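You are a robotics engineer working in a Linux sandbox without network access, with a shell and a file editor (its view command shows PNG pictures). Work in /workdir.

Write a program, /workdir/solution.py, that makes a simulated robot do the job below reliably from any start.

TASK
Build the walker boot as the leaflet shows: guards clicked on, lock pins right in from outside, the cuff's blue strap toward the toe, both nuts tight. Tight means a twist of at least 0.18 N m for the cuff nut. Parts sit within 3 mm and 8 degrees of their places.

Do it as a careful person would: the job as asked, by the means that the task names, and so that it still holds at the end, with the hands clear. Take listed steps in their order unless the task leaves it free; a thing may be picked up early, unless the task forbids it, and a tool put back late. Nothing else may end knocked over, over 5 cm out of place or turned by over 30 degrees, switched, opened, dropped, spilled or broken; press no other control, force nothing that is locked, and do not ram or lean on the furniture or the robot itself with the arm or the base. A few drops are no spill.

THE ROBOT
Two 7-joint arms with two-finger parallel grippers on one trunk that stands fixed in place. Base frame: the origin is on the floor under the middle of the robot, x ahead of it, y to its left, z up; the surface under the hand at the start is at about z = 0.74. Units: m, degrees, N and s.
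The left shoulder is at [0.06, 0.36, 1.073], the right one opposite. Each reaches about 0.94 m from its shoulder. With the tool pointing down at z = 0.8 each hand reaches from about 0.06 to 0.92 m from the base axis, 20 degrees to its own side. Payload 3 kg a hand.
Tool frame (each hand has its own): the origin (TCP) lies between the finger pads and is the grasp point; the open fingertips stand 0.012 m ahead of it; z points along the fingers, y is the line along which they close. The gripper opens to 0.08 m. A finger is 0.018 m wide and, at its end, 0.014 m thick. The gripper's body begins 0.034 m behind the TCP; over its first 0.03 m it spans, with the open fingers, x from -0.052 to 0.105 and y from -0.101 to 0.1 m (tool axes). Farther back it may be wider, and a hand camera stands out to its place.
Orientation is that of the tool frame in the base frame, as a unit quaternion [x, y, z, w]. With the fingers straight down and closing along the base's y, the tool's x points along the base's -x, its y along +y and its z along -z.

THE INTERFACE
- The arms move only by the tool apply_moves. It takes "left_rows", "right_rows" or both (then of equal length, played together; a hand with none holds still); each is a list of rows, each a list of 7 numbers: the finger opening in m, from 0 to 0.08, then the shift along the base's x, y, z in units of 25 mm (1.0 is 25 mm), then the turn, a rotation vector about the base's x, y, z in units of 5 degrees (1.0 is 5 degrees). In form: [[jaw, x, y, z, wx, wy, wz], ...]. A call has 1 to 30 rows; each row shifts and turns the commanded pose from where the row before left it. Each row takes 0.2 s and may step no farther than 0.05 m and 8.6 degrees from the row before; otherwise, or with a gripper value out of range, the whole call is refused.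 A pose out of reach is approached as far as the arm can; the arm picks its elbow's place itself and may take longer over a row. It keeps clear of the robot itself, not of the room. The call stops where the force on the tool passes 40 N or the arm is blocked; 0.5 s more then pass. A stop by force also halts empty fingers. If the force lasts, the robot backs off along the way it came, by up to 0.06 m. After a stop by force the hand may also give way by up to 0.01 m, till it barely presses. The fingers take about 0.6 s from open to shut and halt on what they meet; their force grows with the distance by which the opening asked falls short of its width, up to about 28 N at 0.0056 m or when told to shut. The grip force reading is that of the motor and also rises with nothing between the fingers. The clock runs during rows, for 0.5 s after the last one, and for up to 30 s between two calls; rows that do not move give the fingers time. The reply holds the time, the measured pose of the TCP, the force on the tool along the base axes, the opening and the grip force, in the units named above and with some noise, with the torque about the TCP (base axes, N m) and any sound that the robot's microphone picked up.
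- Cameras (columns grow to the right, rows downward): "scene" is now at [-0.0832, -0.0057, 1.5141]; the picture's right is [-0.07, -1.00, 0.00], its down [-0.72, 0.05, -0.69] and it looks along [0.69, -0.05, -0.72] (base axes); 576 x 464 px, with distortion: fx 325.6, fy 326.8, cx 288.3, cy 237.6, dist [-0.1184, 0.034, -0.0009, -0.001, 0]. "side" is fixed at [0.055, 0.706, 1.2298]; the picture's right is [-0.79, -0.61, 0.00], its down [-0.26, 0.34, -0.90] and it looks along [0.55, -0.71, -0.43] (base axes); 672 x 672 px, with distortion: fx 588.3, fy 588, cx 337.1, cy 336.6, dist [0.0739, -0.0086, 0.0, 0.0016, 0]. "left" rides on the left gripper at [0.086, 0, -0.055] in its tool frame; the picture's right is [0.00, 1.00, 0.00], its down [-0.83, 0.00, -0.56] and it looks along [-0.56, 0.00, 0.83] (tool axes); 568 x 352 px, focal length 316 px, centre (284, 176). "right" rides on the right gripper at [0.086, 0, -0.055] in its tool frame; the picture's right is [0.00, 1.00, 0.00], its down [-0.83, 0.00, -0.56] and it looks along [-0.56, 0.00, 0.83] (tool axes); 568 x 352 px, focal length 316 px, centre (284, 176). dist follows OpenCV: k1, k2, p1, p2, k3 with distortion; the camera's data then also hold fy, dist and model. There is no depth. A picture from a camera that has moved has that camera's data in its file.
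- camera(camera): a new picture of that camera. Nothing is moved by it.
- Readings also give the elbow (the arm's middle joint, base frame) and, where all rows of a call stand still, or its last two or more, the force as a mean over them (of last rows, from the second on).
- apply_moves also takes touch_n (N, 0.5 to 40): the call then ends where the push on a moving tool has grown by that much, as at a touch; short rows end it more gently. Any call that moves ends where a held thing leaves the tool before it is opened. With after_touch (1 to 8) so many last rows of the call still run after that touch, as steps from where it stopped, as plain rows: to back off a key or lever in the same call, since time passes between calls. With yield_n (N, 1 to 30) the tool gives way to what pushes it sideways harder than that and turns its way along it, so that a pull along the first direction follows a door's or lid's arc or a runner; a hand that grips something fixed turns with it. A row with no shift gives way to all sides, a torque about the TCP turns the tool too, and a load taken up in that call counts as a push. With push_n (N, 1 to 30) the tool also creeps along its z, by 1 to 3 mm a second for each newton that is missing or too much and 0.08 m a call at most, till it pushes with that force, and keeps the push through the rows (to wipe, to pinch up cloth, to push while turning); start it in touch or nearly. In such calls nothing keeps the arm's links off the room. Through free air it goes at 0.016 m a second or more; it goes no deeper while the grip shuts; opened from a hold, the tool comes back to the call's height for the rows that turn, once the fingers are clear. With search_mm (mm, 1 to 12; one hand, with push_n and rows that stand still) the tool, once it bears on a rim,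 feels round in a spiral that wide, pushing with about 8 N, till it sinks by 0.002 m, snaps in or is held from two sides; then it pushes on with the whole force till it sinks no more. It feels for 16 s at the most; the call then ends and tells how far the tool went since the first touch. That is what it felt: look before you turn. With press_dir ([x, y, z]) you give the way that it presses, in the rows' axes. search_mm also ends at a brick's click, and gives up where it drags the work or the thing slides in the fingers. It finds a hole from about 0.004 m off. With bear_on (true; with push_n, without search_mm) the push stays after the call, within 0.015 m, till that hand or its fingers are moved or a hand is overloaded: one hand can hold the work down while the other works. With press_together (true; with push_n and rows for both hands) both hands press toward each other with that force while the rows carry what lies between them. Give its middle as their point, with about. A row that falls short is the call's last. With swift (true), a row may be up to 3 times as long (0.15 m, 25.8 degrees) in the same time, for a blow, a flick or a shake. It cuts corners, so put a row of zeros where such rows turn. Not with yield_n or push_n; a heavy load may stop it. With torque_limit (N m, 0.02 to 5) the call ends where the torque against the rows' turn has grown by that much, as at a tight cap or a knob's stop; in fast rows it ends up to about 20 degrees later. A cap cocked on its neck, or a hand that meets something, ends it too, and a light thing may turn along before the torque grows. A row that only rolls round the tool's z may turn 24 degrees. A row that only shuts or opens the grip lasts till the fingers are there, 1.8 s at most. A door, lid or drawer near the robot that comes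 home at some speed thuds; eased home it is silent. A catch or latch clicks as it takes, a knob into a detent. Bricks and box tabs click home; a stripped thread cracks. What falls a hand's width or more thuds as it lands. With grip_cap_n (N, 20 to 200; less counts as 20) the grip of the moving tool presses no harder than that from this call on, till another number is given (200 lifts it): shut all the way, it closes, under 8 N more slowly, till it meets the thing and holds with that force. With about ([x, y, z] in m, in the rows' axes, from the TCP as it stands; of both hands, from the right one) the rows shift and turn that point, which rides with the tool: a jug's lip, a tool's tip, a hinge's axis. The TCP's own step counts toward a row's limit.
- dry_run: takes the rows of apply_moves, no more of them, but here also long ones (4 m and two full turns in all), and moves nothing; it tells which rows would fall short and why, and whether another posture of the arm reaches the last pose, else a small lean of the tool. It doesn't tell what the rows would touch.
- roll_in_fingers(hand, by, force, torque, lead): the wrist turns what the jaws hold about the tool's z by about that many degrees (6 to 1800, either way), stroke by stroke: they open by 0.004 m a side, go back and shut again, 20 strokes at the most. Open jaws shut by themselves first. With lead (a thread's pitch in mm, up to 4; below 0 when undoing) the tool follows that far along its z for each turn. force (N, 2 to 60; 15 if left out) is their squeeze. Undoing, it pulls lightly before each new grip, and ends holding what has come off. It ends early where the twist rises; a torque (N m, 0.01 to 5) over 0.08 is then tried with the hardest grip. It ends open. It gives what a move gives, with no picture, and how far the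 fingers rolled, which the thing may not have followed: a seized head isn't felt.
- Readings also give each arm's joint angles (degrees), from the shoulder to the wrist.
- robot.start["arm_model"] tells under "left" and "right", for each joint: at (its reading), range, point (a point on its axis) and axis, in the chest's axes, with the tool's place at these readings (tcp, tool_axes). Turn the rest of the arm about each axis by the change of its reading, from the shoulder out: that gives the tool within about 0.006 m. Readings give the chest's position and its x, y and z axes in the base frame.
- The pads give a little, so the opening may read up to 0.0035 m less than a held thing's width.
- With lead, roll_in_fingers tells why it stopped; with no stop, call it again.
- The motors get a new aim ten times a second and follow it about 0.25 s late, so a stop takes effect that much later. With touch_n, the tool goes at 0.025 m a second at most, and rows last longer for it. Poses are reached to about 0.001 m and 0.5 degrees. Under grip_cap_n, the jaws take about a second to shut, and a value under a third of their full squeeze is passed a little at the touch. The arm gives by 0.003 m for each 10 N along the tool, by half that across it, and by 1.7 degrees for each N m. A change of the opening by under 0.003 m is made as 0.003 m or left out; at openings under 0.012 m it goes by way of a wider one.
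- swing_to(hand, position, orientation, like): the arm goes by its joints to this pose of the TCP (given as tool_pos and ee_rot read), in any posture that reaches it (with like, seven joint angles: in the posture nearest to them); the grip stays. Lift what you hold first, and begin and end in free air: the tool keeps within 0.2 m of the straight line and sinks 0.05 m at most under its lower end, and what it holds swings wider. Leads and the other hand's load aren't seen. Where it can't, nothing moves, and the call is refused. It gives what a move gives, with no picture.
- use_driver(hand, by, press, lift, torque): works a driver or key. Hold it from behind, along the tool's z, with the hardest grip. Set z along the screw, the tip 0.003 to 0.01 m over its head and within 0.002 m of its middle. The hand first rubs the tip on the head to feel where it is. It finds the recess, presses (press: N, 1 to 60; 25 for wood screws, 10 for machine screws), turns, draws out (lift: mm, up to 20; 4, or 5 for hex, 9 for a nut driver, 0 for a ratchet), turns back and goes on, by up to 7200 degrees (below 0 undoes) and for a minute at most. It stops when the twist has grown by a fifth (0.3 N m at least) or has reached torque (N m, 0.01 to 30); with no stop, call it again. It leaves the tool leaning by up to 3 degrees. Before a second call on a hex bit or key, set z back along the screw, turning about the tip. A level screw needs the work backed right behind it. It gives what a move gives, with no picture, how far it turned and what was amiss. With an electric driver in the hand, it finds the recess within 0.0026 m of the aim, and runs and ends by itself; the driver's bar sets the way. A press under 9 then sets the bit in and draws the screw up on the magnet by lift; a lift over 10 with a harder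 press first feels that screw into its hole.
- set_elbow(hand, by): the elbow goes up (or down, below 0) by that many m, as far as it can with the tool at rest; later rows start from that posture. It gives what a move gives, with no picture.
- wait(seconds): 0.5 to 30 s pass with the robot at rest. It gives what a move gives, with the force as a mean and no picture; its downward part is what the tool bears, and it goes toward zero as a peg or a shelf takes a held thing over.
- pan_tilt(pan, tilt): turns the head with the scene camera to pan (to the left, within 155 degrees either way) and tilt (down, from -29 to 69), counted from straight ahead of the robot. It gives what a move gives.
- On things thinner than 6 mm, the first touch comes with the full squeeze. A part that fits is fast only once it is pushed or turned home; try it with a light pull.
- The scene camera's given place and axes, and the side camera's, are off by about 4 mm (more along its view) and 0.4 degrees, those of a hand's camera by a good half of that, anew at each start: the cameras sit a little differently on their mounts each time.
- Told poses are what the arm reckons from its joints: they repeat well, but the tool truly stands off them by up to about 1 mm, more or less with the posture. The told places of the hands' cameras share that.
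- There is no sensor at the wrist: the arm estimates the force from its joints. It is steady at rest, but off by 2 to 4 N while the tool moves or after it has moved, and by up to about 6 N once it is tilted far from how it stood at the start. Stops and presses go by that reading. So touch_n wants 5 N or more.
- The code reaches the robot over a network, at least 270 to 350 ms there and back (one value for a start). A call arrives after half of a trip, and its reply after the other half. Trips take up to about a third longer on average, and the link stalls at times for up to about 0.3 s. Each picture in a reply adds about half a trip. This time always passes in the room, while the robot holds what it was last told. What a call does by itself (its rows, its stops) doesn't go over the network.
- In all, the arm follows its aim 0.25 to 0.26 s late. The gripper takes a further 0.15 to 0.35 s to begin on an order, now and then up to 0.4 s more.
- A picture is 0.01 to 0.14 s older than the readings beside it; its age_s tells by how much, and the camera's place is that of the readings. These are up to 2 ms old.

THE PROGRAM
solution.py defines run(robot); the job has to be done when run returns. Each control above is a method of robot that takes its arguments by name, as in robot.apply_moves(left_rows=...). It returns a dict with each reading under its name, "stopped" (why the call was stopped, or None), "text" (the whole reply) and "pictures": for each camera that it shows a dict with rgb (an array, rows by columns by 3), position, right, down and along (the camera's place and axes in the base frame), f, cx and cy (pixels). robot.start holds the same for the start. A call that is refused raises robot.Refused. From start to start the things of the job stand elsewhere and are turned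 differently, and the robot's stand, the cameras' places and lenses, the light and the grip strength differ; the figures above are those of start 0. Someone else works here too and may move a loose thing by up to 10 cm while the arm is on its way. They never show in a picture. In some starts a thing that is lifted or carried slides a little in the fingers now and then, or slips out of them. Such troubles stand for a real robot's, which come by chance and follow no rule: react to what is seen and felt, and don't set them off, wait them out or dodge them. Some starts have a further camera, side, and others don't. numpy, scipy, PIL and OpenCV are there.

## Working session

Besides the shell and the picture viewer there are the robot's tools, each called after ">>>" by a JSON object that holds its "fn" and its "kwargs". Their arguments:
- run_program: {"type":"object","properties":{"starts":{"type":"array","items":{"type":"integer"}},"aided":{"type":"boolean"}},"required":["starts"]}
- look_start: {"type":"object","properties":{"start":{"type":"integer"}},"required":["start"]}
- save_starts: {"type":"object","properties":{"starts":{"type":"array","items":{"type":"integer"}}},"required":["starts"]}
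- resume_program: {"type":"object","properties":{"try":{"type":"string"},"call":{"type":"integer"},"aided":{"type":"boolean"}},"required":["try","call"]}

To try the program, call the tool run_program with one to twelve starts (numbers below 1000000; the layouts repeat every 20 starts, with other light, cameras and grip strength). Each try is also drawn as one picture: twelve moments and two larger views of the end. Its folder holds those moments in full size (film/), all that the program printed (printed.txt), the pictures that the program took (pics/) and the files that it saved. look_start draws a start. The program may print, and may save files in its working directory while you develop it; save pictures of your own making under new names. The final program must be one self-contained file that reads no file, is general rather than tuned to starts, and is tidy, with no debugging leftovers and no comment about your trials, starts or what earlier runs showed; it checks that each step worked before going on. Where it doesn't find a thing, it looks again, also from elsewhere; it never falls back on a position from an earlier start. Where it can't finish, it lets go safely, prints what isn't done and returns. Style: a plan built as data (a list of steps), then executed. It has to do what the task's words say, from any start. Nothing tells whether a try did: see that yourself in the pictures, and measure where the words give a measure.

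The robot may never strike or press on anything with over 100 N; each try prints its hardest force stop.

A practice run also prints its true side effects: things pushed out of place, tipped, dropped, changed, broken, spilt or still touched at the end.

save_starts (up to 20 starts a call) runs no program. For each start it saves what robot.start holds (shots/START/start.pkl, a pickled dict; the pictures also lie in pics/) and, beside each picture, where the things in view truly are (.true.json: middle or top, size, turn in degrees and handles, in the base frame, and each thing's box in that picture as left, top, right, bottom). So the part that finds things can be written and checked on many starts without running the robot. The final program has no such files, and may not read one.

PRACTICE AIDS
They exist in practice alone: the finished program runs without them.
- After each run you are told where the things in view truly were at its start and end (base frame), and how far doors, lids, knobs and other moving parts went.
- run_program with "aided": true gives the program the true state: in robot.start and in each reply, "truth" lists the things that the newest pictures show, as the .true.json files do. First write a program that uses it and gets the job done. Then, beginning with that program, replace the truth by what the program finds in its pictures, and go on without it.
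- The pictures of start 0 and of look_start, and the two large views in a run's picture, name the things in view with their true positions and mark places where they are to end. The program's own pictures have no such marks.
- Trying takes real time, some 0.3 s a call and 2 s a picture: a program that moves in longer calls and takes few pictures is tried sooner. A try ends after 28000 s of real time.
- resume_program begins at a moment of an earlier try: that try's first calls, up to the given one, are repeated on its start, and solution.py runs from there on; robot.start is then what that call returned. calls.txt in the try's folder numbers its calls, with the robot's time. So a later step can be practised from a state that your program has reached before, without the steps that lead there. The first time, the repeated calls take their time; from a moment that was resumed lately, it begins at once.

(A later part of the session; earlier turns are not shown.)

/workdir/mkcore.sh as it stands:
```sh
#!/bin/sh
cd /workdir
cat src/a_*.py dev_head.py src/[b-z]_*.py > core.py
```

View /workdir/v/a.png

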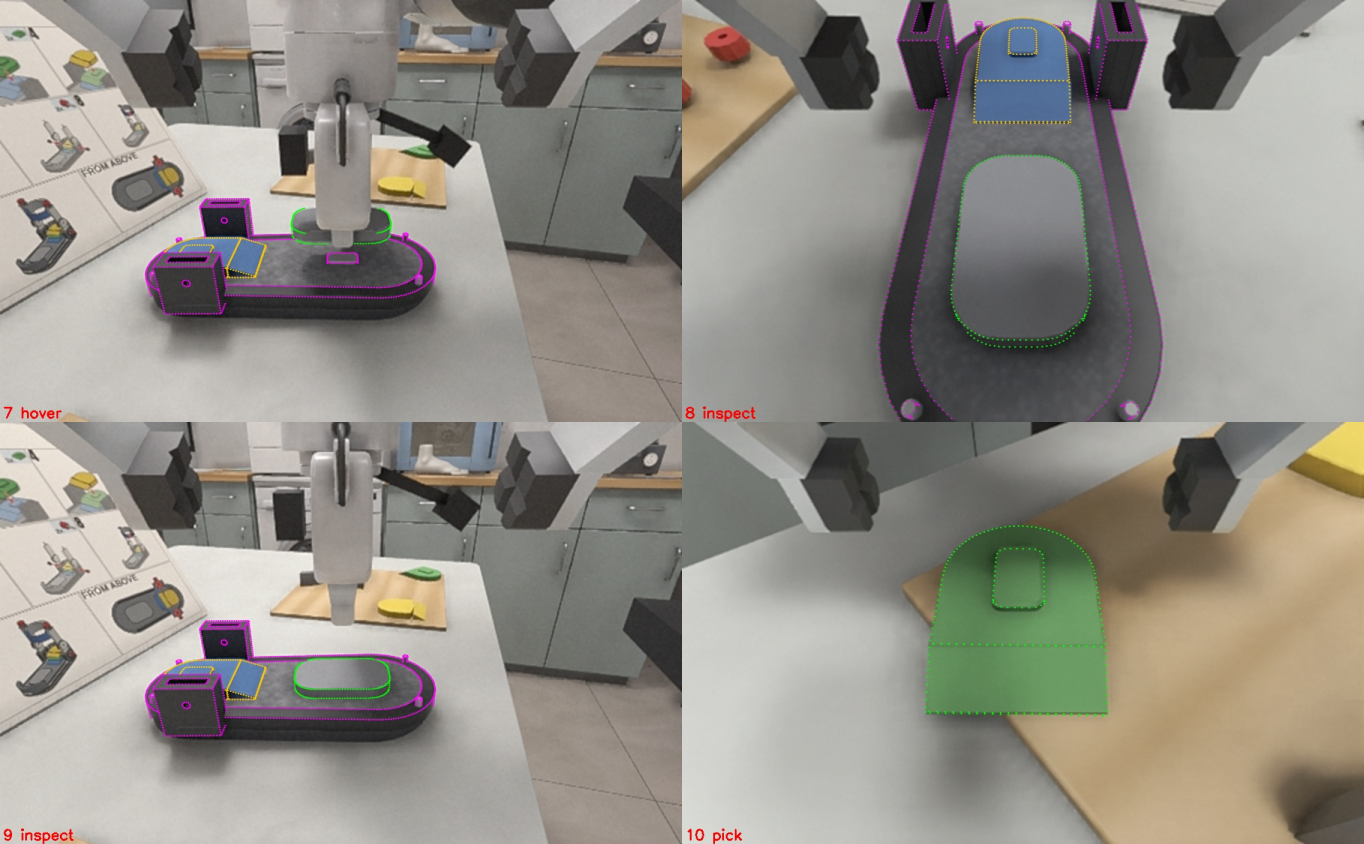

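```bash
cd /workdir; ls; ls src; wc -l src/*.py; cat mk.sh lo.sh; cat dev_head.py
```

```text
chk.py
core.py
dev_head.py
ex1.py
ex2.py
ex3.py
ex4.py
ex5.py
g1.pkl
g1.py
g2.pkl
g2.py
geofit.py
hv.py
lib0.py
lo.sh
m1.py
m2.py
m3.py
mk.sh
mkcore.sh
models_p.py
mont.py
pics
rect.py
runs
sh.py
shots
solution.py
src
start0
t1.py
t2.py
t3.py
t4.py
t5.py
tr.py
tr2.py
v
a_base.py
b_shape.py
c_models.py
d_vision.py
e_arm.py
f_hand.py
g_parts.py
h_bench.py
i_build.py
  102 src/a_base.py
  154 src/b_shape.py
   96 src/c_models.py
  271 src/d_vision.py
   59 src/e_arm.py
  106 src/f_hand.py
   84 src/g_parts.py
  216 src/h_bench.py
  122 src/i_build.py
 1210 total
#!/bin/sh
# dev build: core + given main file
cd /workdir; sh mkcore.sh; cat core.py $1 > solution.py; python3 -c "import ast;ast.parse(open('solution.py').read())"
#!/bin/sh
# lo.sh RUN [start]: the log without the plain moves
cat runs/0*$1_start$2*/o.txt | grep -vE "rows [0-9]+ \{\} .*w [0-9.]+ +$|swing ->.* dq [0-9] +$|  travel " | sed "s/stopped in row \([0-9]*\).*as was asked.*/TOUCH \1/" | sed "s/; the commanded pose.*//" | grep -v "\[dbg" | cut -c1-${W:-200}
import pickle as _pk, time as _tm, re as _re, os as _os
np.set_printoptions(precision=2, suppress=True, linewidth=200)
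_LOG = None
_T0 = _tm.time()
_SHOTS = []
def log(*a):
    global _LOG
    if _LOG is None: _LOG = open('o.txt', 'w')
    print(*a, file=_LOG, flush=True)
def sounds(reply):
    t = reply.get('text', '')
    return ' | '.join(l.strip() for l in t.split('\n') if _re.search('sound|click|thud|crack|heard|micro|slid|left the', l, _re.I))
def show(tag, views, items, cameras=None):
    """saves pictures with the shapes' edges on them"""
    _os.makedirs('dbg', exist_ok=True)
    for v in views:
        cam = v.pose @ cameras[v].motion() if cameras and v in cameras else v.pose
        im = cv2.resize((255 * (v.rgb[..., ::-1] / 255.) ** 0.8).astype(np.uint8), None, fx=2, fy=2, interpolation=cv2.INTER_CUBIC)
        for k, (shape, T) in enumerate(items):
            i = shape.seen_from(apply(inv(T), cam[:3, 3]))
            w = apply(T, shape.points[i]); w = w[v.shows(w, cam, [x for j, x in enumerate(items) if j != k])]
            for u in v.pixels(apply(inv(cam), w)):
                cv2.circle(im, tuple(np.round(((u + .5) * 2 - .5) * 8).astype(int)), 6, [(0, 255, 0), (255, 0, 255), (0, 200, 255), (255, 255, 0)][k % 4], -1, cv2.LINE_AA, 3)
        if v.size[0] == 568: im = cv2.rotate(im, cv2.ROTATE_180)
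        n = len(_SHOTS); _SHOTS.append(tag)
        cv2.putText(im, f'{n} {tag}', (5, im.shape[0] - 8), 0, 0.8, (0, 0, 255), 2)
        cv2.imwrite(f'dbg/{n:03d}.jpg', im); log(f'   [dbg {n} {tag}]')
def dump(name, x):
    _pk.dump(x, open(name + '.pkl', 'wb'))
def fmt(T):
    return f'({T[0,3]:.1f},{T[1,3]:.1f},{T[2,3]:.1f}) yaw {heading(T[:3,0]):.1f} tilt {angle_between(T[:3,2], Z):.1f}'


class Spy:
    """counts calls and their real time"""
    def __init__(s, robot): s._r = robot; s.start = robot.start; s.n = 0; s.t = 0; s.Refused = robot.Refused; s.truth = None; s.time = 0
    def __getattr__(s, name):
        f = getattr(s._r, name)
        def g(**k):
            t = _tm.time()
            try: r = f(**k)
            finally: s.t += _tm.time() - t; s.n += 1
            if r.get('truth'): s.truth = r['truth']
            s.time = r.get('time_s', s.time)
            return r
        return g
def _kinds(): return {v.name: v for v in globals().values() if isinstance(v, Kind)}
class _P(_pk.Pickler):
    def persistent_id(s, o):
        if isinstance(o, Kind): return o.name
        if isinstance(o, Spy): return '@robot'
        if isinstance(o, (View, Grip)): return '@none'
def checkpoint(b, name):
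    log(f'## checkpoint {name} call {b.robot.n} sim {b.robot.time:.0f} real {_tm.time() - _T0:.0f} in calls {b.robot.t:.0f}')
    st = dict(b.__dict__); st['hands'] = [h.__dict__ | {'arm': h.arm.__dict__, 'reply': None} for h in b.hands]; st.pop('left'); st.pop('right')
    def plain(o): return o
    import io, copyreg
    f = open(f'state_{name}.pkl', 'wb'); p = _P(f)
    p.dispatch_table = {Part: lambda o: (dict, ((('@part', id(o)), *o.__dict__.items()),))}
    p.dump((st, b.robot.n)); f.close()
def restore(robot, path):
    class U(_pk.Unpickler):
        def persistent_load(s, n): return robot if n == '@robot' else None if n == '@none' else _kinds()[n]
    st, robot.n = U(open(path, 'rb')).load(); seen = {}
    def fix(o):
        if isinstance(o, dict) and '@part' in o:
            if o['@part'] not in seen: seen[o['@part']] = Part(**{k: fix(v) for k, v in o.items() if k != '@part'})
            return seen[o['@part']]
        if isinstance(o, dict): return {k: fix(v) for k, v in o.items()}
        if isinstance(o, list): return [fix(v) for v in o]
        return o
    st = fix(st); b = Builder.__new__(Builder); hands = []
    for d in st.pop('hands'):
        h = Hand.__new__(Hand); h.__dict__ = d; a = Arm.__new__(Arm); a.__dict__ = d['arm']; h.arm = a; hands.append(h)
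    b.__dict__ = st; b.left, b.right = b.hands = tuple(hands)
    return b
```

```bash
cd /workdir; cat src/a_base.py src/b_shape.py src/c_models.py
```

```text
"""Builds the walker boot with two arms.

Lengths are in mm and angles in degrees, except in the calls to the robot.
A pose is a 4 x 4 matrix. The frame of a part is the one it has in the finished
boot: x across the boot, y toward the heel, z up.
"""
from dataclasses import dataclass, field
from functools import cache

import cv2
import numpy as np
from scipy.spatial import cKDTree
from scipy.spatial.transform import Rotation

X, Y, Z = np.eye(3)


# ---------------------------------------------------------------- poses

def unit(v):
    v = np.asarray(v, float)
    return v / np.maximum(np.linalg.norm(v, axis=-1, keepdims=True), 1e-12)


def pose(rotation=None, position=(0, 0, 0)):
    T = np.eye(4)
    if rotation is not None:
        T[:3, :3] = rotation
    T[:3, 3] = position
    return T


def shift(x=0.0, y=0.0, z=0.0):
    return pose(None, (x, y, z))


def turn(axis, angle):
    return pose(Rotation.from_rotvec(unit(axis) * angle, degrees=True).as_matrix())


def frame(position, y_axis, z_axis):
    """The pose at `position` with the given z, and y as near the given one as can be."""
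    z = unit(z_axis)
    x = unit(np.cross(y_axis, z))
    return pose(np.column_stack([x, np.cross(z, x), z]), position)


def inv(T):
    return pose(T[:3, :3].T, -T[:3, :3].T @ T[:3, 3])


def apply(T, points):
    return np.asarray(points, float) @ T[:3, :3].T + T[:3, 3]


def twist(v):
    """The pose of a shift v[:3] and a rotation vector v[3:]."""
    return pose(Rotation.from_rotvec(v[3:], degrees=True).as_matrix(), v[:3])


def untwist(T):
    return np.r_[T[:3, 3], Rotation.from_matrix(T[:3, :3]).as_rotvec(degrees=True)]


def gap(A, B):
    """Distance and angle between two poses."""
    v = untwist(inv(A) @ B)
    return float(np.linalg.norm(v[:3])), float(np.linalg.norm(v[3:]))


def angle_between(a, b):
    return float(np.degrees(np.arccos(np.clip(unit(a) @ unit(b), -1, 1))))


def heading(v):
    return float(np.degrees(np.arctan2(v[1], v[0])))


def wrap(angle):
    return (angle + 180) % 360 - 180


def raised(T, height):
    return shift(z=height) @ T


def backed(tool, distance):
    return tool @ shift(z=-distance)


def line(A, B, step, turn_step):
    """Poses that lead straight from A to B, without A."""
    distance, angle = gap(A, B)
    n = max(1, int(np.ceil(distance / step)), int(np.ceil(angle / turn_step)))
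    change = untwist(inv(A) @ B)
    return [A @ twist(change * (k + 1) / n) for k in range(n)]


class Trouble(Exception):
    """Something did not go as planned; the step is tried again."""


# ---------------------------------------------------------------- shapes

def arc(cx, cy, radius, start, end, pieces):
    a = np.radians(np.linspace(start, end, pieces + 1))
    return np.column_stack([cx + radius * np.cos(a), cy + radius * np.sin(a)])


def circle(cx, cy, radius, pieces=24):
    return arc(cx, cy, radius, 0, 360, pieces)[:-1]


def rectangle(cx, cy, width, length, corner=0.0, pieces=4):
    points = []
    for k, (sx, sy) in enumerate([(1, 1), (-1, 1), (-1, -1), (1, -1)]):
        x, y = cx + sx * (width / 2 - corner), cy + sy * (length / 2 - corner)
        points.append(arc(x, y, corner, 90 * k, 90 * k + 90, pieces) if corner else [[x, y]])
    return np.vstack(points)


def spread(length, step):
    """Evenly spread shares of a length, at most `step` apart."""
    n = max(1, int(np.ceil(length / step - 0.01)))
    return (np.arange(n) + 0.5) / n


ALONG_X = frame((0, 0, 0), Z, X)  # outline in (y, z), drawn out along x


@dataclass
class Prism:
    """An anticlockwise outline drawn out from `low` to `high`; a flat one is a mark on a face."""
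    outline: np.ndarray
    low: float
    high: float
    colour: str = ""
    frame: np.ndarray = field(default_factory=pose)
    rims: str = "both"  # which of its rims show as edges: both, high or low

    def rim(self, step):
        """Points along the outline, with its direction and outward normal at each."""
        sides = np.roll(self.outline, -1, 0) - self.outline
        shares = [spread(length, step) for length in np.linalg.norm(sides, axis=1)]
        side = np.repeat(np.arange(len(sides)), [len(s) for s in shares])
        along = np.column_stack([unit(sides[side]), np.zeros(len(side))])
        return self.outline[side] + sides[side] * np.concatenate(shares)[:, None], along, np.cross(along, Z)

    def edges(self, step):
        """Points on the edges: place, direction, the two faces' normals, and whether it is a crease."""
        xy, along, out = self.rim(step)
        rows = []
        for name, z, up in (("high", self.high, Z), ("low", self.low, -Z)):
            if self.rims in ("both", name):
                cap = np.tile(up, (len(xy), 1))
                rows.append((np.column_stack([xy, np.full(len(xy), z)]), along, cap,
                             out if self.high > self.low else cap, np.ones(len(xy), bool)))
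        after = self.rim(np.inf)[2]
        before = np.roll(after, 1, 0)
        for share in spread(self.high - self.low, step) if self.high > self.low else ():
            z = np.full(len(after), self.low + (self.high - self.low) * share)
            rows.append((np.column_stack([self.outline, z]), np.tile(Z, (len(z), 1)), before, after,
                         (before * after).sum(1) < 0.6))
        p, t, n1, n2, crease = (np.concatenate(c) for c in zip(*rows))
        R = self.frame[:3, :3].T
        return apply(self.frame, p), t @ R, n1 @ R, n2 @ R, crease

    def skin(self, step):
        """Points spread over the faces, and their normals."""
        lo, hi = self.outline.min(0), self.outline.max(0)
        axes = [lo[k] + (hi[k] - lo[k]) * spread(hi[k] - lo[k], step) for k in (0, 1)]
        xy = np.stack(np.meshgrid(*axes), -1).reshape(-1, 2)
        xy = xy[self.covers(xy)]
        rim, _, out = self.rim(step)
        layers = [(xy, self.high, np.tile(Z, (len(xy), 1))), (xy, self.low, np.tile(-Z, (len(xy), 1)))]
        layers += [(rim, self.low + (self.high - self.low) * s, out) for s in spread(self.high - self.low, step)]
        points = np.vstack([np.column_stack([p, np.full(len(p), z)]) for p, z, _ in layers])
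        return apply(self.frame, points), np.vstack([n for _, _, n in layers]) @ self.frame[:3, :3].T

    def covers(self, xy):
        a, b = self.outline, np.roll(self.outline, -1, 0)
        x, y = xy[:, :1], xy[:, 1:2]
        straddles = (a[:, 1] > y) != (b[:, 1] > y)
        rise = np.where(a[:, 1] == b[:, 1], 1.0, b[:, 1] - a[:, 1])
        return (straddles & (x < a[:, 0] + (y - a[:, 1]) * (b[:, 0] - a[:, 0]) / rise)).sum(1) % 2 == 1

    def hides(self, points, eye):
        """Which points this prism hides from the eye."""
        hidden = np.zeros(len(points), bool)
        if self.high <= self.low:
            return hidden
        back = inv(self.frame)
        p = apply(back, points)
        d = apply(back, eye) - p
        d[np.abs(d) < 1e-9] = 1e-9
        lo, hi = np.r_[self.outline.min(0), self.low], np.r_[self.outline.max(0), self.high]
        t0, t1 = (lo - p) / d, (hi - p) / d
        near = np.flatnonzero(np.maximum(np.minimum(t0, t1).max(1), 0) < np.minimum(np.maximum(t0, t1).min(1), 1))
        if not len(near):
            return hidden
        p, d = p[near], d[near]
        a, e = self.outline, np.roll(self.outline, -1, 0) - self.outline
        det = d[:, :1] * e[:, 1] - d[:, 1:2] * e[:, 0]
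        det[np.abs(det) < 1e-12] = 1e-12
        wx, wy = a[:, 0] - p[:, :1], a[:, 1] - p[:, 1:2]
        t, s = (wx * e[:, 1] - wy * e[:, 0]) / det, (wx * d[:, 1:2] - wy * d[:, :1]) / det
        z = p[:, 2:] + t * d[:, 2:]
        hit = ((t > 0) & (t < 1) & (s >= 0) & (s <= 1) & (z > self.low) & (z < self.high)).any(1)
        for level in (self.low, self.high):
            t = (level - p[:, 2]) / d[:, 2]
            hit |= (t > 0) & (t < 1) & self.covers(p[:, :2] + t[:, None] * d[:, :2])
        hidden[near] = hit
        return hidden


def mark(outline, level, facing=1, at=None):
    return Prism(outline, level, level, "", pose() if at is None else at, "high" if facing > 0 else "low")


class Shape:
    """A thing as a set of prisms, with points along its edges and over its faces."""

    def __init__(self, prisms, step=2.5):
        self.prisms = prisms
        columns = zip(*(p.edges(step) for p in prisms))
        self.points, self.tangents, self.normal1, self.normal2, self.crease = map(np.concatenate, columns)
        skins = [(*p.skin(2 * step), p.colour) for p in prisms if p.high > p.low]
        self.skin, self.skin_normal = (np.vstack([s[k] for s in skins]) for k in (0, 1))
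        self.skin_colour = np.concatenate([np.full(len(s[0]), s[2]) for s in skins])
        self.cloud = np.vstack([self.points[self.crease], self.skin])
        self.middle = (self.points.min(0) + self.points.max(0)) / 2
        self.radius = np.linalg.norm(self.points - self.middle, axis=1).max()

    def hides(self, points, eye):
        hidden = np.zeros(len(points), bool)
        ray = unit(eye - points)
        if len(points) and np.linalg.norm(np.cross(self.middle - points, ray), axis=1).min() < self.radius:
            for prism in self.prisms:
                hidden |= prism.hides(points, eye)
        return hidden

    def seen_from(self, eye):
        """Indices of the edge points that show from the eye."""
        ray = unit(eye - self.points)
        front1, front2 = (self.normal1 * ray).sum(1), (self.normal2 * ray).sum(1)
        shows = np.where(self.crease, np.maximum(front1, front2) > 0.12, (front1 > 0) != (front2 > 0))
        i = np.flatnonzero(shows)
        lifted = self.points[i] + 0.2 * unit(self.normal1[i] + self.normal2[i]) + 0.3 * ray[i]
        return i[~self.hides(lifted, eye)]

    def faces_seen_from(self, eye):
        """Indices of the face points that show from the eye."""
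        i = np.flatnonzero((self.skin_normal * unit(eye - self.skin)).sum(1) > 0.3)
        return i[~self.hides(self.skin[i] + 0.3 * self.skin_normal[i], eye)]


# ---------------------------------------------------------------- the parts' shapes

TABLE = 740.0  # height of the table's top
BOARD = 8.0  # thickness of the two boards
BED = 28.0  # height of the sole's top
HEEL_Y, TOE_Y = 90.0, -82.0  # centres of the sole's two round ends
TOWER_X, TOWER_Y, TOWER_TOP, TOWER_WIDTH = 56.0, 78.0, 66.0, 21.4
PIN_Z = 50.0
BAR_LENGTH, STUD_TIP = 160.0, 178.0
SIDES = (-1, 1)


def sole_shape():
    def outline(heel, toe):
        a = np.degrees(np.arcsin((toe - heel) / (HEEL_Y - TOE_Y)))
        return np.vstack([arc(0, HEEL_Y, heel, a, 180 - a, 16), arc(0, TOE_Y, toe, 180 - a, 360 + a, 16)])

    prisms = [Prism(outline(51.8, 58.0), 6, 27.1, "dark", rims="high"), mark(outline(39.0, 45.1), 28.3)]
    prisms += [Prism(rectangle(0, y, 18, 30, 4, 3), 27.1, 30.6, "grey", rims="high") for y in (94, -49)]
    for s in SIDES:
        x = s * TOWER_X
        prisms += [Prism(rectangle(x, TOWER_Y, TOWER_WIDTH, 47.5), 18.6, TOWER_TOP, "dark"),
                   mark(rectangle(x, TOWER_Y, 8.6, 32.5), TOWER_TOP)]
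        prisms += [mark(circle(TOWER_Y, PIN_Z, 3.2, 12), x + f * TOWER_WIDTH / 2, f, ALONG_X) for f in SIDES]
        prisms += [Prism(circle(s * px, py, 2.5, 8), 27.1, 35.5, "grey", rims="high")
                   for px, py in ((31, 124.2), (38.7, -117.3))]
    return Shape(prisms)


def wedge_shape(colour, ramp, lip, keyed):
    body = np.vstack([arc(0, 4.1, 28.05, 0, 180, 16), [[-28.05, ramp], [28.05, ramp]]])
    slope = np.array([[lip, 0], [ramp, 0], [ramp, 10.3], [lip, 1.1]])
    prisms = [Prism(body, 0, 10.3, colour), Prism(slope, -28.05, 28.05, colour, ALONG_X)]
    if keyed:
        prisms.append(Prism(rectangle(0, 0, 17.6, 29.4, 4, 3), 10.3, 13.2, colour, rims="high"))
    return Shape(prisms)


def cushion_shape():
    return Shape([Prism(rectangle(0, 0, 56.2, 92, 20.4, 6), 0, 10, "grey")])


def guard_shape(outer, cut, height, toward):
    inner = outer - 12.1
    a, b = np.degrees(np.arcsin([cut / outer, cut / inner]))
    band = np.vstack([arc(0, 0, outer, a, 180 - a, 14), arc(0, 0, inner, 180 - b, b, 14)])
    return Shape([Prism(toward * band, 0, height, "grey")])


def upright_shape():
    prisms = [Prism(rectangle(0, 0, 7.8, 31.8), 1.2, BAR_LENGTH, "grey"),
              Prism(circle(0, 0, 2.95, 10), BAR_LENGTH, STUD_TIP - 1.2, "grey", rims="high"),
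              Prism(circle(0, 72, 22.9, 32), -6, 6, "grey", ALONG_X)]
    for f in SIDES:
        prisms += [mark(circle(0, 72, 18.1, 32), 8 * f, f, ALONG_X), mark(circle(0, 72, 4.4, 12), 8 * f, f, ALONG_X),
                   mark(circle(0, 22, 3.5, 12), 3.9 * f, f, ALONG_X)]
    return Shape(prisms)


def pin_shape():
    return Shape([Prism(arc(0, 0, 9.6, 22.5, 337.5, 7), -14, -0.8, "red", ALONG_X),
                  Prism(circle(0, 0, 2.9, 10), -0.8, 22, "grey", ALONG_X, "high")], 1.5)


def nut_shape():
    return Shape([Prism(circle(0, 0, 12.5), 7, 18.8, "red"), mark(circle(0, 0, 3.4, 12), 18.8),
                  Prism(circle(0, 0, 6.7, 12), 0, 7, "grey", rims="low"), mark(circle(0, 0, 3.2, 12), 0, -1)], 1.5)


def cuff_shape():
    def ring(outer, inner, start, end):
        return np.vstack([arc(0, 0, outer, start, end, 22), arc(0, 0, inner, end, start, 22)])

    prisms = [Prism(ring(49.9, 44, -18.8, 198.8), 0, 39.8, "dark"), Prism(ring(49.9, 44, 198.8, 341.2), 0, 31.7, "blue"),
              Prism(ring(44, 42, -14, 194), 2.2, 37.7, "grey")]
    for s in SIDES:
        hole = circle(s * TOWER_X, 0, 4, 12)
        prisms += [Prism(rectangle(s * 56.5, 0, 24.8, 27.8, 3.8, 3), 40, 44.8, "dark"),
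                   mark(hole, 44.8), mark(hole, 40, -1)]
    return Shape(prisms)


def board_shape():
    return Shape([Prism(rectangle(0, 0, 268, 270), 0, BOARD, "wood", rims="high")], 5)


def leaflet_shape():
    lean = shift(z=2.6) @ turn(X, 62)
    panels = [(x, y, 101.5) for x in (-152.3, -50.8, 50.8, 152.3) for y in (140, 228)]
    panels += [(-152.3, 52, 101.5), (-27, 52, 149), (125.2, 52, 155.5)]
    drawings = [(-150, 222, 60, 24), (-24, 45, 36, 36), (100, 50, 60, 34), (52, 205, 50, 24), (150, 205, 50, 24)]
    return Shape([Prism(rectangle(0, 148.5, 420, 297), -3, 0, "paper", lean, "high")]
                 + [mark(rectangle(x, y, width, 88), 0, 1, lean) for x, y, width in panels]
                 + [Prism(rectangle(*box), 0, 0.6, "ink", lean, "none") for box in drawings], 6)
```

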